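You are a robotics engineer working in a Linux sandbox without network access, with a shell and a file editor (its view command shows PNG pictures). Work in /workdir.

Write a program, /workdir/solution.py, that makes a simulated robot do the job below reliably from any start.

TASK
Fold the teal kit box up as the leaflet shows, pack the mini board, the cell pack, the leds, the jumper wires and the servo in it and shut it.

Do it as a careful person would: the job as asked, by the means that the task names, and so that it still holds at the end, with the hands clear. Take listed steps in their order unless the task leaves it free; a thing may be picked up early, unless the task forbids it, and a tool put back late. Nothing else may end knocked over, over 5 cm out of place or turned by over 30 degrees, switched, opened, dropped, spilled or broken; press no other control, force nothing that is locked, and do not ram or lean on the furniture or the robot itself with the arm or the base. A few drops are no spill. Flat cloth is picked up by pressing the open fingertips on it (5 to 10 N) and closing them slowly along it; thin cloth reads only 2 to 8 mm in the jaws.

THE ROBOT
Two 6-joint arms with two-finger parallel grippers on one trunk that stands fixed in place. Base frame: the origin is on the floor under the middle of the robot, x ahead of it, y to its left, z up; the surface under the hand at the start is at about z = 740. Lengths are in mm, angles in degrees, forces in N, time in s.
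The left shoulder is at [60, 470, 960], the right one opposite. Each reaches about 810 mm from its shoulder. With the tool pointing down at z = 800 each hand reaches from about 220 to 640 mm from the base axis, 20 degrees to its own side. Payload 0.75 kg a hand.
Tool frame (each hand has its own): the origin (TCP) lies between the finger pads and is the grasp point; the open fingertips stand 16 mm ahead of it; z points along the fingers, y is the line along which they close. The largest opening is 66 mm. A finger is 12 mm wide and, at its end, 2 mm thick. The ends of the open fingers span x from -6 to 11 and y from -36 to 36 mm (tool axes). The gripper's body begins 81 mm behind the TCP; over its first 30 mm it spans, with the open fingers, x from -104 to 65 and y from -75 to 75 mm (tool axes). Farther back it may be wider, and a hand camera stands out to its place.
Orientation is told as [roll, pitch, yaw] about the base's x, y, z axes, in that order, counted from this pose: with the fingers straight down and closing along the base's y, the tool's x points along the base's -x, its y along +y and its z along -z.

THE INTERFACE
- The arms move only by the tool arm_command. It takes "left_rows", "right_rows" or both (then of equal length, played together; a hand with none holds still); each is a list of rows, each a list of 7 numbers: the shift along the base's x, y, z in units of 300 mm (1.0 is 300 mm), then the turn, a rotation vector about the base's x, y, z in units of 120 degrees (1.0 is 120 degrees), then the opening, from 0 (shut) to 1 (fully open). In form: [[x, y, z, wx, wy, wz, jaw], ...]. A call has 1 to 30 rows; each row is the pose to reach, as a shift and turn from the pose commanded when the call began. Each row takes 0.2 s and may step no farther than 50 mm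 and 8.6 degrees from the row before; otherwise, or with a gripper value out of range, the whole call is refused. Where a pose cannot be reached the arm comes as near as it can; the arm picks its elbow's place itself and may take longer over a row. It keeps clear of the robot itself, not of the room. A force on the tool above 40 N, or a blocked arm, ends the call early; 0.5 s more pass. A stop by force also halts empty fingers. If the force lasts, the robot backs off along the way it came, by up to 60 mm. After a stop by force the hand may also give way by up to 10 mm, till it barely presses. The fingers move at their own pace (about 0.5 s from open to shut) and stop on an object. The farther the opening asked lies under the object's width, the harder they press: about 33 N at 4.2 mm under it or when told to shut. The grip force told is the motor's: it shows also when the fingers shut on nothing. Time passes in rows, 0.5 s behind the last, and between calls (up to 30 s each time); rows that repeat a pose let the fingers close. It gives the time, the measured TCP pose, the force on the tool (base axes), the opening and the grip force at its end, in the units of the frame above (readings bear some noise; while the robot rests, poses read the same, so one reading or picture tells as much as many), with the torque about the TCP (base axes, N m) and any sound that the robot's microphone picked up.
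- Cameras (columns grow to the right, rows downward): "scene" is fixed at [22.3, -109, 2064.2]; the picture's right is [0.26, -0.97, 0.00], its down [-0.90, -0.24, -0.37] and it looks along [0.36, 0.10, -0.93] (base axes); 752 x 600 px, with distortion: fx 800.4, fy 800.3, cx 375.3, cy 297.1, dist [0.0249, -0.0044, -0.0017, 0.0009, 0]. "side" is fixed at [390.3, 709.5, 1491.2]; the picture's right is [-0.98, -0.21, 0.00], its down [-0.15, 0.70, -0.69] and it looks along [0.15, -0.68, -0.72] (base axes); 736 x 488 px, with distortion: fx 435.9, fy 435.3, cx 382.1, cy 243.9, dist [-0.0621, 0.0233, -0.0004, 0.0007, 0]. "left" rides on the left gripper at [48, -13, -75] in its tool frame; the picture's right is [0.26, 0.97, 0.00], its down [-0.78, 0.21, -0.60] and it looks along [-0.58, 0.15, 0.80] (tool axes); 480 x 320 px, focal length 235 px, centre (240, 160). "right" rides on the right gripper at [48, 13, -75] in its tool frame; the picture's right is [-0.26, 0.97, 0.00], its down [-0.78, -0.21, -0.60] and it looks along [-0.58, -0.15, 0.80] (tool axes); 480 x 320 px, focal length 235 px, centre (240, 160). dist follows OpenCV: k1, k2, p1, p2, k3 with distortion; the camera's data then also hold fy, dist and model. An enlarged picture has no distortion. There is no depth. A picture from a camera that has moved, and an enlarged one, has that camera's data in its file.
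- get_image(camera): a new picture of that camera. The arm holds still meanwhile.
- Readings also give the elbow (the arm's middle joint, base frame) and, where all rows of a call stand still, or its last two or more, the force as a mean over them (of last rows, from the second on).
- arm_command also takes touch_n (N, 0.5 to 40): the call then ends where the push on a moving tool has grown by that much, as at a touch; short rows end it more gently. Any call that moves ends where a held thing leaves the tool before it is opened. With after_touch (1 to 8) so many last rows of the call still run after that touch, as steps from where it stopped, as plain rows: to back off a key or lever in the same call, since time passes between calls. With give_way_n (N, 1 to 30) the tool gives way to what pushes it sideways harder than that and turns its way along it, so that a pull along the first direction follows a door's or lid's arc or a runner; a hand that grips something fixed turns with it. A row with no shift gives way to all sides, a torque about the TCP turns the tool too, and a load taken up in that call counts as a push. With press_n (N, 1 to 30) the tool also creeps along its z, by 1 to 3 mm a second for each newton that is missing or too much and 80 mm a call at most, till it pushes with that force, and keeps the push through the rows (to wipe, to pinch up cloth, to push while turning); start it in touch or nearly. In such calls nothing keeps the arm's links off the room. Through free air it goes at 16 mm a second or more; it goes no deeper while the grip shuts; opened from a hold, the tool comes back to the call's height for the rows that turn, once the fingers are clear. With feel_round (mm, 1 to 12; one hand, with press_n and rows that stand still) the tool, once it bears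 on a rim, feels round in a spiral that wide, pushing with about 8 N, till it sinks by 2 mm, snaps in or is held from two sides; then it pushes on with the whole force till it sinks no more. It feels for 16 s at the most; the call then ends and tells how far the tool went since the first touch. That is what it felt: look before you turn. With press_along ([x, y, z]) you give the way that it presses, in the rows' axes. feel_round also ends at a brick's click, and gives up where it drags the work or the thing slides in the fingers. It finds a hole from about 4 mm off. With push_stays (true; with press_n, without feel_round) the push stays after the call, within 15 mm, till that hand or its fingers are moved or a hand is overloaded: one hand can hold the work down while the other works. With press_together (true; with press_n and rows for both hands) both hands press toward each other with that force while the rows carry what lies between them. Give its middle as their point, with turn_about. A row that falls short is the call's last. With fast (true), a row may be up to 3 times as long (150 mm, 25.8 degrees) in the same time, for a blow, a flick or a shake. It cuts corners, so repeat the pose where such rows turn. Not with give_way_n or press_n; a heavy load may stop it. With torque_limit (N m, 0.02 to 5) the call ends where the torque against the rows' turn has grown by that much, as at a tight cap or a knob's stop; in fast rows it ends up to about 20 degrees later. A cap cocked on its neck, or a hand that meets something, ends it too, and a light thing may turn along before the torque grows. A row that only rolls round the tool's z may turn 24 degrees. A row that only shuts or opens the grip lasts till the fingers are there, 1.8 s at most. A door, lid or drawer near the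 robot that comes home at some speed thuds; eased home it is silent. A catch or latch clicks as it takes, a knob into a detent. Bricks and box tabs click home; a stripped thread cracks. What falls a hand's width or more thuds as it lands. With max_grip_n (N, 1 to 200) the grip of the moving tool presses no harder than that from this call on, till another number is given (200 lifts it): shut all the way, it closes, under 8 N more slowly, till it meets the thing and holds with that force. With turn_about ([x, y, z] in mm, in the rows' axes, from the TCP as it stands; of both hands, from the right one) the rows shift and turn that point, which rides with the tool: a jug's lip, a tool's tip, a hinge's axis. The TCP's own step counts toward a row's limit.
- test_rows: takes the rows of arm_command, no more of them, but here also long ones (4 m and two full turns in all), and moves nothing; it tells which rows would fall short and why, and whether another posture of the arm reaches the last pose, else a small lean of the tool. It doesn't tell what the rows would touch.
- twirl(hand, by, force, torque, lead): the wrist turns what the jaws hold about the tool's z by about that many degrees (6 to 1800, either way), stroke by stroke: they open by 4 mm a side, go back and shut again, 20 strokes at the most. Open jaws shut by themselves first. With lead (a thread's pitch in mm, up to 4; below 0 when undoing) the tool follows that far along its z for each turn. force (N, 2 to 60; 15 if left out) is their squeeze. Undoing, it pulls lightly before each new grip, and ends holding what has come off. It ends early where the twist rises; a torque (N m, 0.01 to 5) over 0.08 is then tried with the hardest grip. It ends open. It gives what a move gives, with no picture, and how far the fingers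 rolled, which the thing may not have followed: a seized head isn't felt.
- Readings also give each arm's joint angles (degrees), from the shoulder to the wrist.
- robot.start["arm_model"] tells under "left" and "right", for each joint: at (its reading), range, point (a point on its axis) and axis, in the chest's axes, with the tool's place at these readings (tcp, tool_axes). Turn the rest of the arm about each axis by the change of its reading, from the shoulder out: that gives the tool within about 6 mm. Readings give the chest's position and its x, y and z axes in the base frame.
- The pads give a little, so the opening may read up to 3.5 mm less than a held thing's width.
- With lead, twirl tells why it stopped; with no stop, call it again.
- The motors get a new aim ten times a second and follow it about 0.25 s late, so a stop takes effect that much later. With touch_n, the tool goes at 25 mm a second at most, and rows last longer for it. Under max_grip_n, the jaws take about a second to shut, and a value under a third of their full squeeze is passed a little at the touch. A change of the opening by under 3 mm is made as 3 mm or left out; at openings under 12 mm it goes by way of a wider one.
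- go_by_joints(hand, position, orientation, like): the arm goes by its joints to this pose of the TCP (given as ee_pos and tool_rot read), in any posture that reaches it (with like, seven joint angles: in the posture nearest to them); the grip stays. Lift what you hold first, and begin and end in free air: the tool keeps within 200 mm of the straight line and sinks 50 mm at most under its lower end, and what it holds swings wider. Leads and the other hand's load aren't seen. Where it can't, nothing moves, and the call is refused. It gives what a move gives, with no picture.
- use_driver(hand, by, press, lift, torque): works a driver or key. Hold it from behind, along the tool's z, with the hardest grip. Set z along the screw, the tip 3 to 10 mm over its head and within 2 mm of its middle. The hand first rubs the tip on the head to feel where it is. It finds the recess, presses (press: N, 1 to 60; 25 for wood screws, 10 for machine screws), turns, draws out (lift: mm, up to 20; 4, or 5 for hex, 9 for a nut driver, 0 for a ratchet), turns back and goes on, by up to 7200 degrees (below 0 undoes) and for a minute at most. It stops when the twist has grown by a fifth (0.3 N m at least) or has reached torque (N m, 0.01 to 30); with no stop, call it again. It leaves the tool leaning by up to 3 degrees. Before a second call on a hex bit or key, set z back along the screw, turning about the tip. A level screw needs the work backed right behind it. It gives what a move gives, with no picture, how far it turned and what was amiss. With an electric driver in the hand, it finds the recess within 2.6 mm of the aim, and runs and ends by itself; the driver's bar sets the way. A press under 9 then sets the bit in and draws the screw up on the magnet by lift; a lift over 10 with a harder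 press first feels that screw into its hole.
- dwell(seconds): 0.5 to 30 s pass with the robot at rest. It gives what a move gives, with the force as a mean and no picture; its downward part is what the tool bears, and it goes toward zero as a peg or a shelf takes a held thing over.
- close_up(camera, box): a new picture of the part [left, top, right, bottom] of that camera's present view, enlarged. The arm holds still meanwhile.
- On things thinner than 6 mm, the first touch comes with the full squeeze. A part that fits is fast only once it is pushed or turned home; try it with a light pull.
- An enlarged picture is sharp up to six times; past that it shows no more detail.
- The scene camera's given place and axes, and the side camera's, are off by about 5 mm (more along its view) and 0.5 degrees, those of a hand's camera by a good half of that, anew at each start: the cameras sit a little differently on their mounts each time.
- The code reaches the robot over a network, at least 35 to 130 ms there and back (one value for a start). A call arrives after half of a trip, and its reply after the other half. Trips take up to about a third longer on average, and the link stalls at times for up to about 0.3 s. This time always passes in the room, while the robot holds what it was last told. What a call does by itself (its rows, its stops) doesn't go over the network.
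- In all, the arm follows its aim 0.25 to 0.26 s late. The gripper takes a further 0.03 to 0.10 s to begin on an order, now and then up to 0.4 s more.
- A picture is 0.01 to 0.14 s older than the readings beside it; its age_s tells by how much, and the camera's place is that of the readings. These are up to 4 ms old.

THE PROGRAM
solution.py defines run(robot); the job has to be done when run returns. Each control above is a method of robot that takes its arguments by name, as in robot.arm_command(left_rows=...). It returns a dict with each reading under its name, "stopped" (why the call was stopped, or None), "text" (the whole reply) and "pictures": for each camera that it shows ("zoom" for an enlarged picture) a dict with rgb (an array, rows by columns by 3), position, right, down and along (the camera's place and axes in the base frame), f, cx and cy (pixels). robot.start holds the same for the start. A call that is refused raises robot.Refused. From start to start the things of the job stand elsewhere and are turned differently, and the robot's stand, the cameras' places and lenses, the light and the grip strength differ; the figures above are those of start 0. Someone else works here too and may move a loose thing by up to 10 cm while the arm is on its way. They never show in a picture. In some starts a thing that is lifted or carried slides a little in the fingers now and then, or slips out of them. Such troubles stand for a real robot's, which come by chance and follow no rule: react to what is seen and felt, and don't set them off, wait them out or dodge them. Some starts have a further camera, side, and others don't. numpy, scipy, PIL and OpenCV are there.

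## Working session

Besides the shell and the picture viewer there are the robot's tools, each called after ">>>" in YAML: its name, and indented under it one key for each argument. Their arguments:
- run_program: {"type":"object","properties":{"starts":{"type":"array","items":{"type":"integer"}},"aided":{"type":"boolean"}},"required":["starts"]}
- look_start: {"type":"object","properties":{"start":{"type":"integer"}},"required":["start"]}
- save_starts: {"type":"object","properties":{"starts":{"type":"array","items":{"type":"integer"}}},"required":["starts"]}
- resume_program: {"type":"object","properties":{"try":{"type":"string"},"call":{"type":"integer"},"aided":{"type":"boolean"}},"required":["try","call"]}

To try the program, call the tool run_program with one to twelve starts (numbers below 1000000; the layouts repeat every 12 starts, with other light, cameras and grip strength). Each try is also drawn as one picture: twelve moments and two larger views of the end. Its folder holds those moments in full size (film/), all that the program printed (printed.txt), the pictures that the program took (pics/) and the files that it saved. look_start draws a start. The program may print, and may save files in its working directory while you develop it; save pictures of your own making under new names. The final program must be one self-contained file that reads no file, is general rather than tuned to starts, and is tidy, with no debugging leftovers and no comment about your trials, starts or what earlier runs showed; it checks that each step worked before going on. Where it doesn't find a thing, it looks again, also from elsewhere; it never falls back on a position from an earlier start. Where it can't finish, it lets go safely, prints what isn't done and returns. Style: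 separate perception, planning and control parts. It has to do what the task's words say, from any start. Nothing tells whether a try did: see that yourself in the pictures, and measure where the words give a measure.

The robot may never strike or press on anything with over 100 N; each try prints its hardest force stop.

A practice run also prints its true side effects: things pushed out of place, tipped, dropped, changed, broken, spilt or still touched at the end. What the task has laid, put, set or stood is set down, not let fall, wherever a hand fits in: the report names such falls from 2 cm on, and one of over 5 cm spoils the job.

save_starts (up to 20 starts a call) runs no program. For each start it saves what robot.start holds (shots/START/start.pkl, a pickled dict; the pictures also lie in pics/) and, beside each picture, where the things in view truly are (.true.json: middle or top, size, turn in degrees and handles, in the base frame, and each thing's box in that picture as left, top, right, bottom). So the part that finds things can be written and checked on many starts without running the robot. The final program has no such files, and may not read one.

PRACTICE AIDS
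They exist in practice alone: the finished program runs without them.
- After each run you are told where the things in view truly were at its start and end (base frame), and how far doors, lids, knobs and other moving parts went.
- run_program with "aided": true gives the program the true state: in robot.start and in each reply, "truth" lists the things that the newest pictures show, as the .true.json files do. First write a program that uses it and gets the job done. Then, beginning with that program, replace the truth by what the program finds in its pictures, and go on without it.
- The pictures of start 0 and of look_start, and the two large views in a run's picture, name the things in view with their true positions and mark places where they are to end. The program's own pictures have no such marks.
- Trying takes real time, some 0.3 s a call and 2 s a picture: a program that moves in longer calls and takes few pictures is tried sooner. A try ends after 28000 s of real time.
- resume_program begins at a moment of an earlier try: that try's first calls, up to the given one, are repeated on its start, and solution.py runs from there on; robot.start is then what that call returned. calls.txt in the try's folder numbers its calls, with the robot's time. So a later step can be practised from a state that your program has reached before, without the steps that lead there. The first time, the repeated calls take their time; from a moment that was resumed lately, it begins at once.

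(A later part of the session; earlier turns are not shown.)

```bash
cd /workdir; cat src/g_pack.py; cat src/c_see.py
```

```text
# ======================================================================== packing

class Packer:
    """The right hand's work with the packets."""

    def __init__(self, rig, eyes):
        self.rig, self.eyes, self.arm = rig, eyes, rig.right

    def heights(self, without, box=None):
        others = [p for name, p in self.eyes.packets.items() if name != without]
        return height_map(self.eyes.table, box or self.eyes.box, others)

    def level(self, packet):
        """The height of what the packet lies on."""
        return CARD * Plan.read(Plan.covered([self.eyes.box.hulls()["floor"]]), packet.origin)

    def stow(self, name, attempt):
        """Put a packet into the box; one that is out of easy reach is brought nearer first."""
        heights, packet = self.heights(name), self.eyes.packets[name]
        places = slots(self.eyes.box, packet, heights)
        handy = any(-grasp.R[2, 2] > cos(10) for grasp in grasps(self.arm, packet, heights, self.level(packet)))
        if not self.transfer(name, places if handy or attempt > 1 else places[:12], heights):
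            self.put_aside(name, Plan.distance(Plan.covered(self.eyes.box.hulls().values())) < 45)

    def put_aside(self, name, zone):
        """Take a packet to a free place on the table, outside a zone."""
        heights, packet = self.heights(name), self.eyes.packets[name]
        if not self.transfer(name, free_spots(self.arm, packet, self.eyes.table, heights, zone), heights):
            self.slide(packet, heights)

    def hover(self, tip, R):
        height = max(tip[2] - TABLE, 55) if np.linalg.norm((tip - self.arm.tip)[:2]) < 60 else 110
        self.rig.travel("right", tip, R, OPENING, height, self.arm.model.joints(tip, R)[0])

    def transfer(self, name, goals, heights):
        """Pick a packet up and set it down at one of the goals; False if there is no way to do so."""
        eyes, packet = self.eyes, self.eyes.packets[name]
        for _ in range(4):
            plan = plan_transfer(self.arm, packet, self.level(packet), goals, heights)
            if not plan:
                return False
            take, put, goal, above = plan
            self.hover(above, take.R)
            seen = eyes.packet_near(packet)
            if not seen:
                eyes.packed.pop(name, None)
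                raise Trouble(f"the {name} is no longer where it was")
            seen = seen.put(Frame(*seen.origin[:2], packet.yaw + wrap(seen.yaw - packet.yaw, 180)))
            if seen.is_near(packet, 10, 8) and (seen.size == packet.size).all():
                break
            packet = seen
        else:
            raise Trouble(f"the {name} does not stay in one place")
        eyes.packed.pop(name, None)
        take.tip, take.R = seen.at(packet.local(take.tip)), seen.R @ packet.R.T @ take.R
        self.carry(name, take, put, heights, self.level(goal) > 0)
        if self.level(goal):
            self.hover(viewing_place(self.arm, put.tip, put.R, 75), put.R)
            eyes.packed[name] = eyes.packet_near(packet.put(goal)) or packet.put(goal), eyes.box
        return True

    def holds(self, grasp):
        return grasp.width - 6 < self.arm.width < grasp.width + 4

    def check_hold(self, name, grasp):
        if not self.holds(grasp):
            raise Trouble(f"the {name} is not in the fingers")

    def carry(self, name, take, put, heights, into_box):
        """Grip, carry and set down. In trouble, a packet that is still held goes back to where it was."""
        rig = self.rig
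        rig.move(speed=80, right=Aim(take.tip - 30 * take.R[:, 2], take.R, take.jaw))
        rig.move(speed=40, right=Aim(take.tip))
        rig.move(right=Aim(take.tip + np.clip(take.tip - self.arm.tip, -3, 3)))
        rig.move(hold=3, right=Aim(jaw=0))
        try:
            self.check_hold(name, take)
            rig.move(speed=110, right=carrying_path(take, put, heights))
            self.check_hold(name, take)
            if into_box:
                self.eyes.see_unmoved(5, 3)
        except Trouble:
            if self.holds(take):
                rig.move(speed=80, right=carrying_path(self.arm.aim, take, heights))
                self.set_down(name, take)
            raise
        self.set_down(name, put)

    def set_down(self, name, grasp):
        rig = self.rig
        self.check_hold(name, grasp)
        rig.move(speed=70, hold=1, right=Aim(grasp.tip + 12 * Z))
        self.check_hold(name, grasp)
        aside = np.clip(grasp.tip - self.arm.tip, -3, 3) * [0.6, 0.6, 0]
        rig.move(speed=30, hold=1, right=Aim(grasp.tip + aside))
        rig.move(hold=2, right=Aim(jaw=grasp.jaw))
        rig.move(speed=80, right=Aim(grasp.tip - 62 * grasp.R[:, 2]))

    def search(self):
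        """Look over the table with the hand's camera for packets that the scene camera does not show."""
        for x, y in ((380, -140), (520, -100), (560, -260), (480, -400), (340, -380), (420, -260)):
            if len(self.eyes.packets) == len(PACKETS):
                break
            R = tool_axes([0.45, 0.3, -1], [-0.55, 0.83, 0])
            with contextlib.suppress(Trouble):      # a picture from short of the pose serves as well
                self.rig.travel("right", self.arm.nearest(np.array([x, y, TABLE + 170]), R), R, OPENING, 170)
            self.eyes.packets = find_packets(self.rig.hand_view("right")[0]) | self.eyes.packets

    def slide(self, packet, heights):
        """Move a packet that cannot be gripped where it lies, with a fingertip on its top."""
        top, step, R, above = plan_slide(self.arm, packet, self.level(packet), self.eyes.table, heights)
        self.hover(above, R)
        seen = self.eyes.packet_near(packet)
        if not seen or not seen.is_near(packet, 10, 181):
            raise Trouble(f"the {packet.name} is no longer where it was")
        top = top + seen.origin - packet.origin
        self.rig.move(hold=3, right=Aim(jaw=0))
        self.rig.move(right=Aim(top - 25 * R[:, 2]))
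        self.rig.move(speed=30, right=[Aim(top + 5 * Z), Aim(top), Aim(force=-4 * Z),
                                       Aim(top + step, force=unit(step) * 2 - 4 * Z)])
        self.rig.back_off("right", 50)

# ======================================================================== perception

WOOD_COLOUR = np.float32([0.57, 0.45, 0.325])


def white_balanced(rgb):
    """The picture with its colours scaled so that the table's wood looks as it does in plain light."""
    red, green, blue = cv2.split(np.log(rgb + 1))
    wood = (np.abs(green - blue - 0.37) < 0.24) & (np.abs(red - green - 0.2) < 0.3) & (rgb[..., 1] > 25)
    return rgb * (255 * WOOD_COLOUR / np.median(rgb[wood], 0)) if wood.mean() > 0.05 else rgb


class View:
    """A picture with its camera."""

    def __init__(self, picture):
        self.rgb = picture["rgb"]
        self.place = np.array(picture["position"], float)
        self.axes = Rotation.from_matrix(np.array([picture[k] for k in ("right", "down", "along")]).T).as_matrix()
        self.given = self.place, self.axes
        self.focal = np.array([picture["f"], picture.get("fy", picture["f"])], float)
        self.centre = np.array([picture["cx"], picture["cy"]], float)
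        self.dist = np.array(picture.get("dist", [0] * 5), float)
        smooth = white_balanced(cv2.GaussianBlur(self.rgb.astype(np.float32), (0, 0), 0.7))
        self.hue, self.saturation, self.value = cv2.split(cv2.cvtColor(smooth / 255, cv2.COLOR_RGB2HSV))
        self.teal_level = 2 * (smooth[..., 1:].min(-1) - smooth[..., 0])
        self.teal = self.teal_level / (smooth.sum(-1) + 30)
        self.card = np.clip(self.teal / 0.2, 0, 1)

    def correct(self, pivot, errors):
        """Tilt the camera about a point (two angles) and lift it."""
        R = turn([errors[0], errors[1], 0])
        self.place = pivot + R @ (self.given[0] - pivot) + errors[2] * Z
        self.axes = R @ self.given[1]

    def depth(self, points):
        return (np.asarray(points, float) - self.place) @ self.axes[:, 2]

    def scale(self, point):
        """Pixels per millimetre at a point."""
        return self.focal[0] / self.depth(point)

    def project(self, points):
        d = (np.asarray(points, float) - self.place) @ self.axes
        z = np.maximum(d[..., 2], 1e-3)
        x, y, k = d[..., 0] / z, d[..., 1] / z, self.dist
        r = np.minimum(x * x + y * y, 2.5)
        g = 1 + r * (k[0] + r * (k[1] + r * k[4]))
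        return np.stack([x * g + 2 * k[2] * x * y + k[3] * (r + 2 * x * x),
                         y * g + k[2] * (r + 2 * y * y) + 2 * k[3] * x * y], -1) * self.focal + self.centre

    def rays(self, pixels):
        flat = (np.asarray(pixels, float).reshape(-1, 2) - self.centre) / self.focal
        if self.dist.any():
            flat = cv2.undistortPoints(flat[:, None], np.eye(3), self.dist)[:, 0]
        return np.c_[flat, np.ones(len(flat))] @ self.axes.T

    def on_level(self, pixels, z):
        """Where the pixels' rays meet a level plane."""
        rays = self.rays(pixels)
        return self.place + rays * ((z - self.place[2]) / rays[:, 2:])

    def across(self, points, along):
        """The pixels of points on an edge, and the edge's unit normals in the picture."""
        at = self.project(points)
        tangent = self.project(points + along) - at
        return at, np.c_[tangent[:, 1], -tangent[:, 0]] / (np.linalg.norm(tangent, axis=1)[:, None] + 1e-9)

    def coloured(self, hue, saturation):
        middle, half = (hue[0] + hue[1]) / 2, (hue[1] - hue[0]) / 2
        return ((np.abs(wrap(self.hue - middle)) <= half) & (self.value > 0.08)
                & (self.saturation >= saturation[0]) & (self.saturation <= saturation[1]))

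    def wood(self):
        return self.coloured((18, 43), (0.22, 0.64))

    def glare(self):
        """What is much brighter than the wood around it."""
        wood = self.wood().astype(np.float32)
        width = (int(150 * self.focal[0] * max(-self.axes[2, 2], 0.5) / max(self.place[2] - TABLE, 60)),) * 2
        around = (cv2.blur(self.value * wood, width) + 0.02 * WOOD_COLOUR[0]) / (cv2.blur(wood, width) + 0.02)
        return (self.value > 1.22 * around) & (self.teal < 0.08)

    def hide(self, balls):
        """Mark as unknown what is grey within these balls (middle, radius): the robot's arms."""
        near = np.zeros(self.card.shape, np.uint8)
        for middle, radius in balls:
            if self.depth(middle) > radius:
                cv2.circle(near, np.clip(self.project(middle), -9999, 9999).astype(int).tolist(),
                           int(radius * self.scale(middle)), 1, -1)
        width = 3 + 2 * int(2 * self.scale(TABLE * Z + 400 * X))
        grey = cv2.morphologyEx(near & (np.abs(self.teal) < 0.14), cv2.MORPH_OPEN, np.ones((width, width)))
        self.card[cv2.dilate(grey, np.ones((width, width))) > 0] = np.nan


def sample(image, pixels):
    pixels = np.clip(pixels, -9999, 9999).astype(np.float32)
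    return cv2.remap(image, pixels[..., 0], pixels[..., 1], cv2.INTER_LINEAR,
                     borderMode=cv2.BORDER_CONSTANT, borderValue=(np.nan,) * 4)


def robust_fit(residuals, x, spread, scale, rounds=2):
    """Gauss-Newton with outliers weighed down and a prior of the given spread about zero."""
    prior = 1 / np.asarray(spread, float) ** 2
    for _ in range(rounds):
        r = residuals(x)
        J = np.array([(residuals(x + 1e-3 * e) - r) / 1e-3 for e in np.eye(len(x))]).T
        w = 1 / (1 + (r / scale) ** 2) / max(1.0, scale) ** 2
        x = x - np.linalg.solve(J.T @ (J * w[:, None]) + np.diag(prior), J.T @ (w * r) + prior * x)
    return x, residuals(x)


class Plan:
    """A top view of the table in square cells: rows along x, columns along y."""

    CELL = 4.0
    CORNER = np.array([60.0, -680.0])
    SHAPE = (220, 370)
    POINTS = np.concatenate([CORNER + CELL * np.stack(np.indices(SHAPE), -1), np.full(SHAPE + (1,), TABLE)], -1)

    @classmethod
    def cells(cls, points):
        return (np.asarray(points)[..., :2] - cls.CORNER) / cls.CELL

    @classmethod
    def read(cls, grid, points):
        i = np.clip(np.round(cls.cells(points)).astype(int), 0, np.array(cls.SHAPE) - 1)
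        return grid[i[..., 0], i[..., 1]]

    @classmethod
    def covered(cls, hulls):
        """The cells under the convex hulls of these sets of points."""
        grid = np.zeros(cls.SHAPE, np.uint8)
        for points in hulls:
            corners = np.round(cls.cells(points)[:, ::-1] * 16).astype(np.int32)
            cv2.fillConvexPoly(grid, cv2.convexHull(corners), 1, shift=4)
        return grid > 0

    @classmethod
    def seen(cls, view, image):
        return np.nan_to_num(sample(image.astype(np.float32), view.project(cls.POINTS)))

    @classmethod
    def distance(cls, grid):
        """For each cell, how far it is to the nearest marked one."""
        return cv2.distanceTransform((~grid).astype(np.uint8), cv2.DIST_L2, 5) * cls.CELL


def cast(origin, rays, placings, depth=None, printed=None):
    """For each ray: how far it gets, and whether it ends on printed card (not on a cut edge or the table)."""
    depth = np.full(len(rays), np.inf) if depth is None else depth.copy()
    printed = np.zeros(len(rays), bool) if printed is None else printed.copy()
    for name, (R, t) in placings.items():
        panel = PANELS[name]
        gaps = panel.offsets - panel.normals @ R.T @ (origin - t)
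        slopes = panel.normals @ R.T @ rays.T + 1e-12
        reach = gaps[:, None] / slopes
        entries = np.where(slopes < 0, reach, -np.inf)
        entry = entries.max(0)
        hit = np.flatnonzero((entry < np.where(slopes > 0, reach, np.inf).min(0)) & (entry < depth))
        depth[hit], printed[hit] = entry[hit], panel.printed[entries[:, hit].argmax(0)]
    return depth, printed


RIMS = {name: panel.rim() for name, panel in PANELS.items()}


def rim_points(box):
    return np.vstack([RIMS[name][0] @ R.T + t for name, (R, t) in box.placings().items()])


def match_edges(view, box, reach):
    """Slide the expected look of each piece of edge across the picture, by up to reach mm.

    Gives the indices of the rim points found, their pixels, the search directions and how many were expected.
    """
    placings, step, half = box.placings(), 0.5 * view.scale(box.origin), 8
    along = np.vstack([np.cross(Z, RIMS[name][1]) @ R.T for name, (R, _) in placings.items()])
    at, normal = view.across(rim_points(box), along)

    def lines(i, n):
        return at[i, None] + normal[i, None] * step * np.arange(-n, n + 1)[None, :, None]

    short = lines(slice(None), half)
    depth, printed = (a.reshape(len(at), -1) for a in cast(view.place, view.rays(short), placings))
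    steep = np.abs(np.diff(np.pad(np.minimum(depth, 9999), ((0, 0), (1, 1)), "reflect"))) > 6
    known = ~(printed & steep[:, 1:] & steep[:, :-1])       # a face that is seen edge on may not show
    i = np.flatnonzero(((printed & known).sum(1) >= 4) & ((~printed[:, 2:-2]).sum(1) >= 3)
                       & np.isfinite(sample(view.card, short)).all(1))
    if not len(i):
        return i, at[i], normal[i], 0
    n = int(reach * 2)
    seen = np.lib.stride_tricks.sliding_window_view(sample(view.card, lines(i, half + n)), 2 * half + 1, 1)
    wanted = cv2.GaussianBlur(np.float32(printed[i]), (5, 1), 1.0, borderType=cv2.BORDER_REPLICATE)
    cost = np.nan_to_num(((seen - wanted[:, None]) ** 2 * known[i, None]).sum(2), nan=2 * half)
    best = cost.argmin(1)
    k = np.flatnonzero((cost.min(1) < 1.6) & (best > 0) & (best < 2 * n))
    a, b, c = (cost[k, best[k] + j] for j in (-1, 0, 1))
    offset = step * (best[k] - n + 0.5 * (a - c) / (a - 2 * b + c + 1e-6))
    return i[k], at[i[k]] + normal[i[k]] * offset[:, None], normal[i[k]], len(i)


def fit_box(view, box, spreads, reaches, pivot=None):
    """Fit the box's place, the folds named in spreads and, given a pivot, the camera's errors to its edges.

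    Gives the box, the share of its edges that agree, and the camera's errors.
    """
    def guess(x):
        if pivot is not None:
            view.correct(pivot, x[-3:])
        return box.put(box.moved(*x[:3])).folded({name: box[name] + d for name, d in zip(spreads, x[3:])})

    def residuals(x):
        return ((view.project(rim_points(guess(x))[i]) - pixels) * normals).sum(1) / view.scale(box.origin)

    spread = [20, 20, 10, *spreads.values()] + [0.2, 0.2, 5] * (pivot is not None)
    x = np.zeros(len(spread))
    for reach in reaches:
        i, pixels, normals, expected = match_edges(view, guess(x), reach)
        if len(i) < 25:
            return box, 0.0, np.zeros(3)
        x, misses = robust_fit(residuals, x, spread, max(0.4, reach / 5))
    return guess(x), (np.abs(misses) < 1.2).sum() / expected, x[-3:]


def search_box(view, boxes, turns):
    """Which of these boxes, turned by which of these angles and put where, best covers what is teal."""
    seen = Plan.seen(view, np.nan_to_num(view.card, nan=0.5) - 0.5)
    rims = cv2.findContours((seen > 0).astype(np.uint8), cv2.RETR_EXTERNAL, cv2.CHAIN_APPROX_SIMPLE)[0]
    spectrum = np.fft.rfft2(cv2.drawContours(seen, rims, -1, 0.5, -1), (512, 512))
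    found = []
    for box, angle in itertools.product(boxes, turns):
        trial = box.put(box.moved(0, 0, angle))
        shadow = Plan.covered(view.on_level(view.project(h), TABLE) for h in trial.hulls().values())
        score = np.fft.irfft2(spectrum * np.fft.rfft2(shadow, (512, 512)).conj())
        shift = wrap(np.array(np.unravel_index(score.argmax(), score.shape)), 512) * Plan.CELL
        found.append((score.max() - 0.2 * shadow.sum(), box.put(Frame(*(box.origin[:2] + shift), wrap(trial.yaw)))))
    return max(found, key=lambda f: f[0])[1]


def variants(box, doubt):
    """The box with each combination of some doubtful folds (panel: angles)."""
    return [box.folded(dict(zip(doubt, angles))) for angles in itertools.product(*doubt.values())]


def choose_folds(view, box, doubt):
    """The variant of the box that looks most like the picture."""
    options = variants(box, doubt)
    moving = {n for name in doubt for n in carried_by(name)}
    corners = view.project(np.vstack([h for option in options for n, h in option.hulls().items() if n in moving]))
    low, high = corners.min(0) - 5, corners.max(0) + 5
    pixels = low + (high - low) * np.random.default_rng(0).random((120, 120, 2))
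    seen = sample(view.card, pixels).ravel()
    rays, seen = view.rays(pixels)[np.isfinite(seen)], seen[np.isfinite(seen)]
    rest = cast(view.place, rays, {n: p for n, p in box.placings().items() if n not in moving})

    def mismatch(option):
        placings = {n: p for n, p in option.placings().items() if n in moving}
        return np.abs(cast(view.place, rays, placings, *rest)[1] - seen).sum()

    return min(options, key=mismatch)


def read_box(view, box, doubts):
    """The box's place and doubtful folds in a close picture, after the share of its edges that agree."""
    fits = [fit_box(view, b, {}, (10, 5, 2.5)) for b in (box, search_box(view, [box], range(-6, 7, 3)))]
    seen, readings = max(fits, key=lambda fit: fit[1])[0], []
    for _ in range(2):
        for doubt in doubts:
            seen = choose_folds(view, seen, doubt)
        spreads = {name: 0.4 for name, fold in seen.folds.items() if fold}
        spreads |= {name: 1.5 for doubt in doubts for name in doubt}
        seen, agreement, _ = fit_box(view, seen, spreads, (5, 2.5, 2))
        readings.append((agreement, seen))
        if agreement > 0.7 or not doubts:
            break
    return max(readings, key=lambda r: r[0])


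def fit_packet(view, rough, outline):
    """Fit a packet's silhouette to an outline in the picture; gives the mean miss in mm and the packet."""
    ways = np.array([[cos(a), sin(a)] for a in range(0, 360, 10)]).T
    extent, scale = (outline @ ways).max(0), view.scale(rough.origin)

    def residuals(d):
        return ((view.project(rough.put(rough.moved(*d[:3])).points()) @ ways).max(0) + d[3] - extent) / scale

    d, misses = robust_fit(residuals, np.zeros(4), [15, 15, 20, 0.4], 2.0, rounds=4)
    return np.sqrt(np.mean(misses ** 2)), rough.put(rough.moved(*d[:3]))


def outlines(mask):
    """The outlines of the mask's solid, roughly convex patches."""
    mask = cv2.morphologyEx(mask.astype(np.uint8), cv2.MORPH_CLOSE, np.ones((3, 3)))
    contours = cv2.findContours(mask, cv2.RETR_EXTERNAL, cv2.CHAIN_APPROX_SIMPLE)[0]
    mask = cv2.morphologyEx(cv2.drawContours(mask, contours, -1, 1, -1), cv2.MORPH_OPEN, np.ones((3, 3)))
    for contour in cv2.findContours(mask, cv2.RETR_EXTERNAL, cv2.CHAIN_APPROX_SIMPLE)[0]:
        outline = cv2.convexHull(contour)[:, 0].astype(np.float32)
        if len(outline) >= 4 and cv2.contourArea(contour) > 0.6 * cv2.contourArea(outline):
            yield outline


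def as_packet(view, name, outline):
    """The ways in which an outline could be this packet, lying flat or else on a side, each with its miss."""
    size = PACKETS[name].size
    (x, y), sides, angle = cv2.minAreaRect(view.on_level(outline, TABLE + 12)[:, :2].astype(np.float32))
    if max(sides) > 30 and 0.4 < np.prod(sides) / size[:2].prod() < 2.5:
        for order, doubt in (([0, 1, 2], 0), ([0, 2, 1], 1.2), ([1, 2, 0], 1.4)):
            for yaw in (angle, angle + 90):
                miss, packet = fit_packet(view, Packet(name, x, y, yaw, size[order]), outline)
                yield miss + doubt, packet


def find_packets(view):
    """The packets in a picture, by name. Glare may bleach a packet's top, so that only its size tells it."""
    glare, found = view.glare(), []
    for name, kind in PACKETS.items():
        plain = view.coloured(kind.hue, kind.saturation) & (view.value > kind.value)
        paled = glare & view.coloured(np.add(kind.hue, (-6, 6)), (0, kind.saturation[1]))
        for mask, doubt in ((plain, 0), (plain | paled, 0.2), (plain | glare, 0.9)):
            found += [(miss + doubt, p) for outline in outlines(mask) for miss, p in as_packet(view, name, outline)]
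    packets = {}
    for miss, packet in sorted(found, key=lambda f: f[0]):
        if miss < 2.6 and all(np.linalg.norm(packet.origin - p.origin) > 20 for p in packets.values()):
            packets.setdefault(packet.name, packet)
    return packets


class Table:
    """The table top and the other things on it, as one picture shows them."""

    def __init__(self, view, own):
        """own: the hulls of the job's things, which are not counted as other things."""
        wood = Plan.seen(view, view.wood()) > 0.5
        _, labels, stats, _ = cv2.connectedComponentsWithStats(
            cv2.morphologyEx(wood.astype(np.uint8), cv2.MORPH_OPEN, np.ones((3, 3))))
        large = 1 + np.flatnonzero(stats[1:, cv2.CC_STAT_AREA] > 300)
        self.top = Plan.covered([Plan.POINTS[np.isin(labels, large)]])
        self.inside, self.outside = Plan.distance(~self.top), Plan.distance(self.top)
        shadows = Plan.covered(view.on_level(view.project(h), TABLE) for h in own)
        other = (self.inside > 10) & ~wood & (Plan.distance(shadows) > 7)
        other = cv2.morphologyEx(other.astype(np.uint8), cv2.MORPH_OPEN, np.ones((2, 2)))
        _, labels, stats, _ = cv2.connectedComponentsWithStats(other)
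        self.other = other > 0
        self.tall = self.other & (stats[:, cv2.CC_STAT_AREA] > 600)[labels]


def find_rim(view, points, outward, reach):
    """Search up to reach pixels to either side of each point for a step from teal to bare table.

    Gives the indices of the points found, their pixels and the search directions.
    """
    at, normal = view.across(points, np.cross(Z, outward))
    normal *= np.sign(((view.project(points + outward) - at) * normal).sum(1))[:, None]
    steps = np.arange(-reach - 4, reach + 4.1, 0.5)
    line = at[:, None] + normal[:, None] * steps[None, :, None]
    teal, level = sample(view.teal, line), sample(view.teal_level, line)
    on_rim = (teal[:, :-16] > 0.2) & (teal[:, 16:] < -0.12)
    score = np.nan_to_num(np.where(on_rim, level[:, 6:-10] - level[:, 10:-6], 0))
    best = score.argmax(1)
    i = np.flatnonzero((score.max(1) > 15) & (best > 0) & (best < score.shape[1] - 1) & (view.depth(points) > 20))
    a, b, c = (score[i, best[i] + k] for k in (-1, 0, 1))
    offset = steps[8:-8][best[i]] + 0.25 * (a - c) / (a - 2 * b + c - 1e-6)
    return i, at[i] + normal[i] * offset[:, None], normal[i]


def blank_rim(box):
    """Points on the upper rim of the flat blank, with their outward normals."""
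    points, normals = (np.vstack([rim[k] for rim in RIMS.values()]) for k in (0, 1))
    free = [not any(panel.covers(p[:2]) for panel in PANELS.values()) for p in points + 4 * normals]
    return box.at(points[free] + CARD / 2 * Z), box.dir(normals[free])


def calibrate_arm(model, shots, touches=()):
    """Fit an arm's errors to hand pictures (view, joints, mount, box) of the flat blank, and touches (joints, z).

    Gives the number of rim points that agree, and the median miss in pixels.
    """
    rims = [blank_rim(box) for *_, box in shots]

    def place(errors):
        for view, q, mount, _ in shots:
            view.place, view.axes = model.camera(q, mount, errors)

    def residuals(errors):
        place(errors)
        seen = [((shot[0].project(points[i]) - pixel) * normal).sum(1)
                for shot, (points, _), (i, pixel, normal) in zip(shots, rims, found)]
        return np.concatenate(seen + [np.full(20, model.tip(q, errors)[0][2] - z) for q, z in touches])

    for reach in (45, 35, 24, 14, 8, 5, 4):
        place(model.errors)
        found = [find_rim(shot[0], *rim, reach) for shot, rim in zip(shots, rims)]
        model.errors, misses = robust_fit(residuals, model.errors, model.SPREAD / 2, max(0.7, reach / 6))
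    return int((np.abs(misses) < 1.5).sum()), np.median(np.r_[np.abs(misses), 9])


def angles(low, high, step=1.5):
    return np.arange(low, high + 0.01, step)


class Eyes:
    """Keeps track of the box, the packets and the table by the scene camera."""

    def __init__(self, rig):
        self.rig = rig
        self.overview = View(rig.robot.start["pictures"]["scene"])
        self.pivot, self.errors = np.array([400, 0, TABLE]), np.zeros(3)
        self.box = None
        self.packets = {}
        self.packed = {}
        self.table = None

    def view(self, points=None, margin=40):
        """A new picture: the whole scene, or these points enlarged."""
        if points is None:
            picture = self.rig.call("get_image", camera="scene")["pictures"]["scene"]
        else:
            pixels, pad = self.overview.project(points), margin * self.overview.scale(points[0])
            size = np.array(self.overview.card.shape[::-1])
            part = np.r_[np.clip(pixels.min(0) - pad, 0, size - 60), np.clip(pixels.max(0) + pad, 60, size)]
            picture = self.rig.call("close_up", camera="scene", box=part.astype(int).tolist())["pictures"]["zoom"]
        view = View(picture)
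        view.correct(self.pivot, self.errors)
        view.hide(self.rig.bulk())
        return view

    def find_blank(self):
        """Find the flat blank anywhere on the table, and true the camera on its known outline."""
        for _ in range(3):
            view = self.view()
            box = search_box(view, [Box(*self.pivot[:2], 0)], range(-180, 180, 6))
            box = search_box(view, [box], range(-4, 5))
            box, agreement, errors = fit_box(self.view(box.points()), box, {}, (12, 6, 3, 2), self.pivot)
            if agreement > 0.5:
                self.box, self.errors = box, errors
                return
        raise Trouble("the teal blank is not to be seen")

    def look(self, *doubts):
        """Find the box anew. Each doubt (panel: angles) names folds that may have changed."""
        box, readings = self.box, []
        for enough in (0.5, 0.5, 0.45, 0.35):
            flattest = box.folded({name: min(a, key=abs) for doubt in doubts for name, a in doubt.items()})
            agreement, seen = read_box(self.view(np.vstack([box.points(), flattest.points()])), box, doubts)
            readings.append((agreement * (np.linalg.norm(seen.origin - box.origin) < 35), seen))
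            agreement, seen = max(readings, key=lambda r: r[0])
            if agreement > enough:
                self.box = seen
                return seen
            whole = self.view()
            box = search_box(whole, variants(box, doubts[0] if doubts else {}), [0])
            box = search_box(whole, [box], range(-45, 46, 3))
        raise Trouble("the box does not look as it should")

    def see_unmoved(self, mm=9, degrees=4):
        before = self.box
        if not self.look().is_near(before, mm, degrees):
            raise Trouble("the box has moved")

    def survey(self):
        """Find the packets and map the table. Packets that were put into the box go along with it."""
        whole = self.view()
        seen = find_packets(whole)
        places = [p.origin for p in seen.values()]
        if len(seen | self.packed) < len(PACKETS) or not places:
            places += [[x, y, TABLE] for x in (260, 700) for y in (-450, 0)]
        seen |= find_packets(self.view(np.array(places), 70))
        carried = {name: packet.put(packet.carried(box, self.box)) for name, (packet, box) in self.packed.items()}
        self.packets = seen | {name: p for name, p in carried.items() if seen.get(name, p).is_near(p, 30, 181)}
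        self.table = Table(whole, [*self.box.hulls().values(), *(p.points() for p in self.packets.values())])

    def packet_near(self, packet):
        """Look for a packet with the right hand's camera, and else with the scene camera around its last place."""
        return (find_packets(self.rig.hand_view("right")[0]).get(packet.name)
                or find_packets(self.view([packet.origin], 150)).get(packet.name))
```

```bash
cd /workdir; sed -n 470,503p runs/078_start360/log.txt | cut -c1-200; cat src/d_plan.py; ls runs/078_start360/pics | tail -12
```

```text
  hand sees cell pack [-0.3 -3. ] 0 [54. 32. 16.]
  565 clear_view:107 R 21,-20,166 e -3,-1,-4 F -0,-0,-3 | 
  567 look [ 397.6 -130. ] 0.0 q0.94 err [1.  0.6 0.3] LID=-1(12)
== 569 pack the jumper wires (sim 840 real 494)
  570 hover:34 R 234,-91,62 e -1,1,-0 F 2,-1,2 | 
  hand sees jumper wires [2.2 1.1] 1 [70. 30. 16.]
  572 carry:73 R 261,-85,34 e -1,0,-0 F -10,-4,2 | 
  573 carry:74 R 273,-80,7 e -0,1,0 F -11,-4,2 | 
  574 carry:75 R 275,-82,7 e 1,0,1 F -4,-1,2 | 
  575 carry:76 R 275,-81,7 e 1,1,0 F 6,3,2 w28.2 | 
  576 carry:79 R 11,34,77 e -1,-1,-5 F 6,5,-3 w28.2 | 
  577 look [ 397.7 -130. ] 0.1 q0.94 err [1.2 0.7 0.4] LID=-1(12)
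  578 set_down:93 R 11,36,21 e -1,0,-1 F 1,0,2 w28.2 | 
  579 set_down:96 R 11,36,9 e -2,0,-1 F -5,-4,2 w28.2 | 
  580 set_down:97 R 12,37,9 e -1,1,-1 F -3,-3,3 | 
  581 set_down:98 R 12,9,64 e -0,-1,-3 F 5,4,-3 | 
  582 hover:34 R 12,9,82 e 0,-1,-3 F -1,1,-4 | 
  583 hover:34 R 13,-11,82 e 1,-1,-3 F 6,4,-2 | 
  hand sees jumper wires [0.6 9.1] 1 [70. 30. 16.]
  585 clear_view:107 R 11,-12,167 e -1,-1,-3 F 0,1,-2 | 
  587 look [ 397.7 -130. ] 0.0 q0.95 err [1.1 0.6 0.3] LID=-1(12)
== 589 pack the jumper wires (sim 868 real 511)
  590 hover:34 R -5,39,99 e -4,-4,-5 F -4,-6,-0 | 
  hand sees jumper wires [  1.9 -12.5] -2 [70. 30. 16.]
!! pack the jumper wires: the jumper wires is no longer where it was
  592 let_go:117 R -6,39,163 e -1,-2,-6 F 1,0,-3 | 
  594 look [ 397.7 -130. ] 0.0 q0.95 err [1.1 0.6 0.3] LID=-1(12)
== 596 pack the jumper wires (sim 876 real 519)
  597 hover:34 R -7,39,100 e -5,-4,-5 F -5,-5,0 | 
  hand sees jumper wires [  1.1 -12.3] -2 [70. 30. 16.]
!! pack the jumper wires: the jumper wires is no longer where it was
  599 let_go:117 R -9,39,164 e -2,-1,-6 F -1,1,-3 | 
  601 look [ 397.7 -130. ] 0.0 q0.95 err [1.1 0.6 0.3] LID=-1(12)
== 603 pack the jumper wires (sim 885 real 526)

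# ======================================================================== planning

# Where the box has to lie for each part of the work, so that both arms reach it: x, y, turn.
TRAY_STATIONS = {"near wall": (425, 15, 0), "far wall": (385, 12, 3), "front": (385, 10, 1)}
LID_STATIONS = {"near wing": (395, -135, 0), "lid": (395, -135, 0)}
# Where a finger takes up a flap that may lie by the table's edge: u, v.
FOOTHOLDS = {"near wall": (-149.5, -58), "near wing": (-136.8, 218)}
# The closing direction, in the box's frame, that turns each hand's camera away from the work.
ACROSS = {"left": 0, "right": 180}
# What the wings and the tuck leave free of the box's floor: u from, u to, v from, v to.
FLOOR_ROOM = np.array([-83, 83, -65, 76.5])
# The platform that carries the arms, with the room that the robot keeps from it.
PLATFORM_FRONT, PLATFORM_TOP = 203.0, 878.0


def lean(frame, u, v, closing):
    """Tool axes with the hand leaning so many degrees toward +u and +v, closing along an azimuth."""
    return tool_axes(-frame.dir(np.tan(np.radians(u)), np.tan(np.radians(v)), 1),
                     frame.dir(cos(closing), sin(closing), 0))


def low_corner(R):
    """How far the lowest corner of a fingertip lies under its middle."""
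    return 5 * abs(R[2, 0]) + 2 * abs(R[2, 1])


def least_lean(arm, axes, points, start=0, spare=10):
    """The first of axes(start), axes(start + 2), ... with which the arm reaches all the points."""
    for angle in range(start, 60, 2):
        if all(arm.can_reach(p, axes(angle), spare) for p in points):
            return axes(angle)
    raise Trouble(f"the {arm.name} hand cannot reach {np.round(points[0])}")


def plan_press(arm, box, spot, tilt, height):
    """How to come down on a spot (u, v, z) of the box: as tilt says, else nearer, leaning more or rolled a little.

    Gives the spot and the tool's axes.
    """
    to_u, to_v, closing = tilt
    changes = itertools.product((0, 10, 20, 30), range(0, 30, 2), (0, -10, 10, -20, 20))
    for nearer, more, roll in sorted(changes, key=lambda c: c[0] + 2 * c[1] + abs(c[2])):
        R, (u, v, z) = lean(box, to_u, to_v + np.copysign(more, to_v), closing + roll), spot - nearer * X
        over, close, on = arm.nearest(box.at(u, v, height), R), box.at(u, v, z + 20), box.at(u, v, z)
        if arm.can_reach(close, R, 10) and arm.follow([Aim(over, R, 0, 0), Aim(close), Aim(on)]) is not None:
            return np.array([u, v, z]), R
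    raise Trouble(f"the {arm.name} hand cannot reach {np.round(box.at(spot))}")


@functools.cache
def hand_shape(jaw):
    """Points on the outside of the fingers and of the gripper's body, in tool axes from the fingertips."""
    points = []
    for back in np.arange(0, 91, 6.0):
        wide = min(back / 62, 1)
        points += itertools.product(np.linspace(-5 - 17 * wide, 5 + 22 * wide, 5),
                                    np.array([-1, 1]) * (jaw / 2 + 2 + min(0.4 * back, 23)), [-back])
    for x0, x1, y, back in ((-20, 20, 73, 90), (40, 60, 22, 82), (-112, -20, 25, 105)):
        points += itertools.product(np.arange(x0, x1 + 1, 10), np.arange(-y, y + 1, 10), [-back, -back - 30])
    return np.array(points)


def spares_platform(arm, tip, R):
    """Whether the hand at this pose is clear of the robot's own platform."""
    p, R = arm.model.chain.forward(arm.model.joints(tip, R)[0])
    x, _, z = (p + TIP * R[:, 2] + hand_shape(OPENING) @ R.T).T
    return ((x > PLATFORM_FRONT) | (z > PLATFORM_TOP)).all()


def can_work_at(arm, tip, R, spare=8.0):
    return arm.can_reach(tip, R, spare) and spares_platform(arm, tip, R)


def height_map(table, box, packets):
    """How high things stand on each cell of the table."""
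    grid = np.where(table.tall, 250, np.where(table.other, 20, 0)).astype(np.float32)
    for points in [*box.hulls().values(), *(p.points() for p in packets)]:
        grid = np.maximum(grid, Plan.covered([points]) * (points[:, 2].max() - TABLE))
    return grid


def is_clear(heights, tip, R, jaw):
    """Whether the hand touches nothing at this pose and on its way there from behind."""
    points = tip + hand_shape(jaw) @ R.T
    points = np.vstack([points - back * R[:, 2] for back in (0, 20, 40)])
    return (points[:, 2] - TABLE - Plan.read(heights, points)).min() > 0.5


def swept(box, path):
    """The cells that the box passes over on its way through these frames."""
    frames = [a.toward(b, share) for a, b in zip(path, path[1:]) for share in np.linspace(0, 1, 12)]
    return Plan.covered(h for frame in frames for h in box.put(frame).hulls().values())


def has_foothold(table, frame, station):
    """Whether the finger that takes up the flap comes down well on the table or well off it."""
    if station not in FOOTHOLDS:
        return True
    edge = frame.at(*FOOTHOLDS[station], 0)
    return Plan.read(table.inside, edge) > 18 or Plan.read(table.outside, edge) > 6


def plan_stations(table, box, offset):
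    """The stations, shifted as far as the table's edge and other things on the table require."""
    def place(stations, right):
        placed = {}
        for name, (x, y, yaw) in stations.items():
            x -= right / 2 * (name == "far wall")       # so that the left hand still reaches across
            frames = [Frame(*(offset + [x + dx, y - right]), yaw) for dx in sorted(range(-8, 31, 2), key=abs)]
            placed[name] = max(frames, key=lambda f: all(has_foothold(table, f.moved(d, 0), name) for d in (-5, 5)))
        return placed

    room = Plan.distance(table.other)
    options = [place(TRAY_STATIONS, right) for right in range(0, 53, 4)]
    return max(options, key=lambda s: min(room[swept(box, list(s.values()))].min(), 11)) | place(LID_STATIONS, 0)


def plan_drag(table, box, goal):
    """Frames through which to drag the box to a goal: at once, or first back from things beside the lid."""
    crowding = np.maximum(0, 12 - Plan.distance(table.other)) ** 2
    paths = [[goal]] + [[box.moved(0, -back), goal] for back in (20, 40, 60, 80)]
    paths += [[Frame(box.origin[0], goal.origin[1], box.yaw), goal]]
    costs = [crowding[swept(box, [box] + path)].sum() + 20 * n for n, path in enumerate(paths)]
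    return paths[int(np.argmin(costs))]


def work_zone(box, path, stations, station):
    """The cells that the box and the fingers will need on a path to a station, and from there on."""
    def patch(frame, u, v0, v1):
        return frame.at(np.array(list(itertools.product((-u, u), (v0, v1), [0]))))

    patches = [patch(stations[name], *size) for name in LID_STATIONS for size in ((98, -88, 300), (108, -98, 90))]
    if station in TRAY_STATIONS:
        path = path + [stations["far wall"], stations["front"]]
        patches += [patch(stations["front"], 200, -150, 300), patch(stations["front"], 25, -235, 0)]
    return Plan.distance(swept(box, [box, *path]) | Plan.covered(patches)) < 12


class Grasp:
    """How to take a packet: the tool's axes, the fingertips' place, the width between them and the opening."""

    def __init__(self, tip, R, width, jaw):
        self.tip, self.R, self.width, self.jaw = tip, R, width, jaw

    def carried(self, start, goal, level):
        """The same grasp once the packet has gone from one frame to another, at a height over the table."""
        return Grasp(goal.at(start.local(self.tip)) + level * Z, goal.R @ start.R.T @ self.R, self.width,
                     self.width + 7)


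def grasps(arm, packet, heights, level=0.0):
    """The grasps that the arm reaches and has room for, the most upright first."""
    found = []
    for axis, flip in itertools.product((1, 0), (1, -1)):
        closing, width = flip * packet.R[:, axis], packet.size[axis]
        for tilt in sorted(range(-60, 61, 6), key=abs) if width < 56 else []:
            R = turn(closing * tilt) @ tool_axes(-Z, closing)
            tip = packet.origin + (level + max(5, packet.size[2] - 14) + low_corner(R)) * Z + 4 * R[:, 2] * [1, 1, 0]
            if can_work_at(arm, tip, R) and can_work_at(arm, tip + 30 * Z, R):
                jaws = [j for j in (min(OPENING, width + 24), width + 12) if is_clear(heights, tip, R, j)]
                if jaws:
                    cost = abs(tilt) + 9 * (axis == 0) + 5 * (jaws[0] < width + 14)
                    found.append((cost, Grasp(tip, R, width, jaws[0])))
                    break
    return [grasp for _, grasp in sorted(found, key=lambda f: f[0])]


def free_spots(arm, packet, table, heights, zone):
    """Frames on the table outside the zone where the packet has room; the near, roomy and easily reached first."""
    room = np.min([Plan.distance(heights > 0), Plan.distance(zone) + 16 * ~zone, table.inside + 10 * table.top,
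                   Plan.distance(table.tall) - 50], 0)
    places = Plan.POINTS[::2, ::2].reshape(-1, 3)
    reach = np.linalg.norm((places - arm.model.chain.shoulder)[:, :2], axis=1)
    usable = (reach > 290) & (reach < 640) & (places[:, 0] > 285) & (Plan.read(room, places) > 20)
    places, beyond, found = places[usable], np.maximum(reach[usable] - 555, 0), []
    for yaw in (90, 0):
        footprint = packet.put(Frame(0, 0, yaw)).footprint() - TABLE * Z
        least = Plan.read(room, places[:, None] + footprint).min(1)
        cost = np.linalg.norm(places - packet.origin, axis=1) - 10 * np.minimum(least, 24) + 300 * (least < 17)
        found += [(c, Frame(*p[:2], yaw)) for c, p in zip((cost + 20 * beyond)[least > 10], places[least > 10])]
    return [(frame, 0.0) for _, frame in sorted(found, key=lambda f: f[0])[:900:5]]


def slots(box, packet, heights):
    """Places in the box (frame, height): the packet's own slot, else the lowest and nearest with room."""
    slot, found = PACKETS[packet.name].slot, []
    for du, dv in itertools.product(range(-99, 100, 3), range(-75, 76, 3)):
        frame = box.moved(*(slot + [du, dv]), 90)
        if is_stowed(box, packet.put(frame), 3):
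            level = Plan.read(heights, packet.put(frame).footprint(1)).max()
            borne = np.mean(Plan.read(heights, packet.put(frame).footprint()) > level - 2.5) > 0.75
            if borne and level + packet.size[2] < WALL_TOP - 10:
                found.append((level * 20 + np.hypot(du, dv), frame, level))
    return [(frame, level) for _, frame, level in sorted(found, key=lambda f: f[0])[:400]]


def is_stowed(box, packet, margin=0.0):
    """Whether the packet lies in the box, clear of where the wings and the tuck come down."""
    u, v, _ = box.local(packet.points()).T
    return ((np.array([u.min(), u.max(), v.min(), v.max()]) - FLOOR_ROOM) * [1, -1, 1, -1] >= margin).all()


def viewing_place(arm, tip, R, height):
    """Where the open hand stands, this much higher than a pose at a packet, so that its camera sees the packet."""
    return arm.nearest(tip + 14 * R[:, 0] * [1, 1, 0] + height * R[:, 2] / R[2, 2], R)


def viewing_height(packet, heights):
    return 37 + Plan.read(heights, packet.footprint(40)).max().clip(18, WALL_TOP)


def plan_transfer(arm, packet, level, goals, heights):
    """A grasp, the same grasp at a goal, that goal (the first that works) and the place to look from. Else None."""
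    takes = grasps(arm, packet, heights, level)
    for (frame, goal_level), take, half_turn in itertools.product(goals, takes, (0, 180)):
        goal = frame.moved(0, 0, half_turn)
        put = take.carried(packet, goal, goal_level - level)
        if (abs(wrap(goal.yaw - packet.yaw)) < 135 and can_work_at(arm, put.tip, put.R)
                and is_clear(heights, put.tip + 2 * Z, put.R, put.jaw - 4)):
            above = viewing_place(arm, take.tip, take.R, viewing_height(packet, heights))
            way = [Aim(above, take.R, 0, 0), Aim(take.tip), *carrying_path(take, put, heights), Aim(put.tip)]
            if arm.follow(way + [Aim(put.tip - 62 * put.R[:, 2])]) is not None:
                return take, put, goal, above
    return None


def plan_slide(arm, packet, level, table, heights):
    """How to slide a packet toward more room and easier reach.

    Gives the fingertip's place, its step, the tool's axes and the place to look from.
    """
    room = np.minimum(Plan.distance(heights > CARD + 1), table.inside + 5)
    easy = arm.model.chain.shoulder + [340, 180, 0]

    def worth(step):
        nearer = np.linalg.norm((packet.origin - easy)[:2]) - np.linalg.norm((packet.origin + step - easy)[:2])
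        blocked = any(Plan.read(room, packet.footprint(-4) + step * share).min() == 0 for share in (0.5, 1))
        return min(Plan.read(room, packet.footprint() + step).min(), 30) + 0.5 * nearer - 200 * blocked

    steps = [about_z(a) @ X * length for a in range(0, 360, 20) for length in (25, 60)]
    near_end = min(packet.footprint(-7), key=lambda p: np.linalg.norm(p - easy))
    for step, spot in itertools.product(sorted(steps, key=worth, reverse=True)[:6], (packet.origin, near_end)):
        for tilt, toward, roll in itertools.product(range(0, 61, 10), range(0, 360, 45), (90, -90, 0, 180)):
            R = tool_axes(-Z * cos(tilt) - about_z(toward) @ X * sin(tilt), about_z(toward + roll) @ X)
            top = spot + (level + packet.size[2] + low_corner(R)) * Z
            if all(can_work_at(arm, p, R) and is_clear(heights, p, R, 0) for p in (top, top + step)):
                above = viewing_place(arm, top, R, viewing_height(packet, heights) - 10)
                if arm.follow([Aim(above, R, 0, 0), Aim(top - 25 * R[:, 2]), Aim(top), Aim(top + step)]) is not None:
                    return top, step, R, above
    raise Trouble(f"the {packet.name} is out of reach")


def carrying_path(take, put, heights):
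    """Way points from one grasp to above another that keep the packet low, but clear of all on the way."""
    shares = np.linspace(0, 1, 3 + int(np.linalg.norm(put.tip - take.tip) / 30))
    path = [Aim(take.tip, take.R, 0, 0).toward(Aim(put.tip, put.R, 0, 0), share) for share in shares]
    under = cv2.dilate(np.minimum(heights, WALL_TOP), cv2.getStructuringElement(cv2.MORPH_ELLIPSE, (41, 41)))
    for aim in path:
        aim.tip[2] = TABLE + 22 + Plan.read(under, aim.tip)
    return path
659_scene.json
659_scene.png
660_zoom.json
660_zoom.png
662_right.json
662_right.png
665_zoom.json
665_zoom.png
666_scene.json
666_scene.png
667_zoom.json
667_zoom.png
```

```bash
cd /workdir; ls runs/078_start360/pics | grep -c png; ls runs/078_start360/pics | grep png | tr '\n' ' '; cat dev/slot.py; cat dev/load.py; grep -h "hand sees" runs/07[468]*/log.txt | wc -l
```

```text
188
000_left.png 000_right.png 000_scene.png 000_side.png 003_scene.png 004_zoom.png 006_left.png 009_left.png 011_left.png 013_left.png 015_left.png 018_left.png 020_left.png 022_left.png 025_left.png 027_left.png 031_zoom.png 033_zoom.png 041_zoom.png 044_right.png 046_right.png 048_right.png 050_right.png 053_right.png 055_right.png 057_right.png 060_right.png 062_right.png 064_right.png 068_zoom.png 071_zoom.png 078_zoom.png 079_scene.png 080_zoom.png 081_scene.png 082_zoom.png 084_right.png 099_zoom.png 100_scene.png 101_zoom.png 103_right.png 118_zoom.png 119_scene.png 120_zoom.png 122_zoom.png 127_zoom.png 131_zoom.png 135_zoom.png 139_zoom.png 146_zoom.png 147_scene.png 148_zoom.png 150_zoom.png 154_zoom.png 169_zoom.png 184_zoom.png 185_scene.png 186_zoom.png 188_zoom.png 192_zoom.png 196_zoom.png 200_zoom.png 204_zoom.png 211_zoom.png 212_scene.png 213_zoom.png 216_zoom.png 219_zoom.png 235_zoom.png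 251_zoom.png 252_scene.png 253_zoom.png 255_zoom.png 258_zoom.png 271_zoom.png 272_scene.png 273_zoom.png 275_zoom.png 278_zoom.png 290_zoom.png 291_scene.png 292_zoom.png 294_zoom.png 298_zoom.png 301_zoom.png 303_zoom.png 310_zoom.png 311_scene.png 312_zoom.png 314_zoom.png 317_zoom.png 329_zoom.png 330_scene.png 331_zoom.png 333_zoom.png 336_zoom.png 348_zoom.png 349_scene.png 350_zoom.png 352_zoom.png 355_zoom.png 370_zoom.png 371_scene.png 372_zoom.png 374_zoom.png 377_zoom.png 391_zoom.png 392_scene.png 393_zoom.png 395_zoom.png 398_zoom.png 428_zoom.png 429_scene.png 430_zoom.png 432_zoom.png 439_zoom.png 440_scene.png 441_zoom.png 443_zoom.png 446_zoom.png 467_zoom.png 468_scene.png 469_zoom.png 472_zoom.png 475_zoom.png 494_zoom.png 495_scene.png 496_zoom.png 498_zoom.png 501_zoom.png 514_zoom.png 515_scene.png 516_zoom.png 518_zoom.png 521_zoom.png 530_zoom.png 531_scene.png 532_zoom.png 534_right.png 540_zoom.png 547_right.png 550_zoom.png 551_scene.png 552_zoom.png 554_right.png 560_zoom.png 567_right.png 570_zoom.png 571_scene.png 572_zoom.png 574_right.png 580_zoom.png 587_right.png 590_zoom.png 591_scene.png 592_zoom.png 594_right.png 600_zoom.png 607_right.png 610_zoom.png 611_scene.png 612_zoom.png 614_right.png 620_zoom.png 627_right.png 630_zoom.png 631_scene.png 632_zoom.png 634_right.png 637_zoom.png 638_scene.png 639_zoom.png 641_right.png 644_zoom.png 645_scene.png 646_zoom.png 648_right.png 651_zoom.png 652_scene.png 653_zoom.png 655_right.png 658_zoom.png 659_scene.png 660_zoom.png 662_right.png 665_zoom.png 666_scene.png 667_zoom.png """why a packet finds no slot: python3 dev/slot.py RUN CALL name zoompic"""
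import sys,json,time;sys.argv,A=['x','0','none'],sys.argv
exec(open('/workdir/dev/dry.py').read())
def pic(f):
    j=json.load(open(f[:-4]+'.json'));j['rgb']=cv2.imread(f)[...,::-1].copy();return j
e=job.eyes;P=job.packer;R=glob.glob(f'/workdir/runs/{A[1]}*')[0];K=pickle.load(open(R+'/kept.pkl','rb'))[int(A[2])]
for h in HANDS: rig.arms[h].model.errors=K['arms'][h][0]
e.box=Box(*K['box']);v=View(pic(f'{R}/pics/{A[4]}_zoom.png'));v.correct(e.pivot,K['errors']);seen=find_packets(v)
packed={n:(Packet(n,*p),Frame(*b)) for n,(p,b) in K['packed'].items()}
e.packets=seen|{n:p.put(p.carried(b,e.box)) for n,(p,b) in packed.items()}
w=View(pic(f'{R}/pics/{int(A[4])-1}_scene.png'));w.correct(e.pivot,K['errors']);e.table=Table(w,[*e.box.hulls().values(),*(p.points() for p in e.packets.values())])
for n,p in e.packets.items(): print(n,e.box.local(p.origin).round(1),round(wrap(p.yaw-e.box.yaw,180)), n in seen and e.box.local(seen[n].origin).round(1))
name=A[3];H=P.heights(name);pk=e.packets[name];t=time.time();sl=slots(e.box,pk,H);print(len(sl),time.time()-t)
takes=grasps(rig.right,pk,H);print([(g.width,g.jaw,round(np.degrees(np.arccos(-g.R[2,2])))) for g in takes])
for f,l in sl[:40]:
    t=time.time();r=plan_transfer(rig.right,pk,0,[(f,l)],H);print(e.box.local(f.origin)[:2].round(),l,bool(r),round(time.time()-t,2))
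c=Plan.cells(e.box.origin).astype(int);np.set_printoptions(linewidth=250,threshold=99999);print(H[c[0]-26:c[0]+26,c[1]-24:c[1]+24].astype(int))
import glob,pickle,json,time,os,sys
for _f in sorted(glob.glob('/workdir/src/[a-y]*.py')): exec(compile(open(_f).read(),_f,'exec'))
np.set_printoptions(precision=1,suppress=True,linewidth=200)
def pic(f):
    j=json.load(open(f[:-4]+'.json'));j['rgb']=cv2.imread(f)[...,::-1].copy();return j
def overlay(view,box,k=1):
    im=view.rgb.copy();im[np.isnan(view.card)]//=3
    px=np.stack(np.meshgrid(np.arange(im.shape[1]),np.arange(im.shape[0])),-1)
    m=cast(view.place,view.rays(px),box.placings())[1].reshape(im.shape[:2]).astype(np.uint8)
    im[cv2.morphologyEx(m,cv2.MORPH_GRADIENT,np.ones((2,2)))>0]=(255,0,255);return im
460
```

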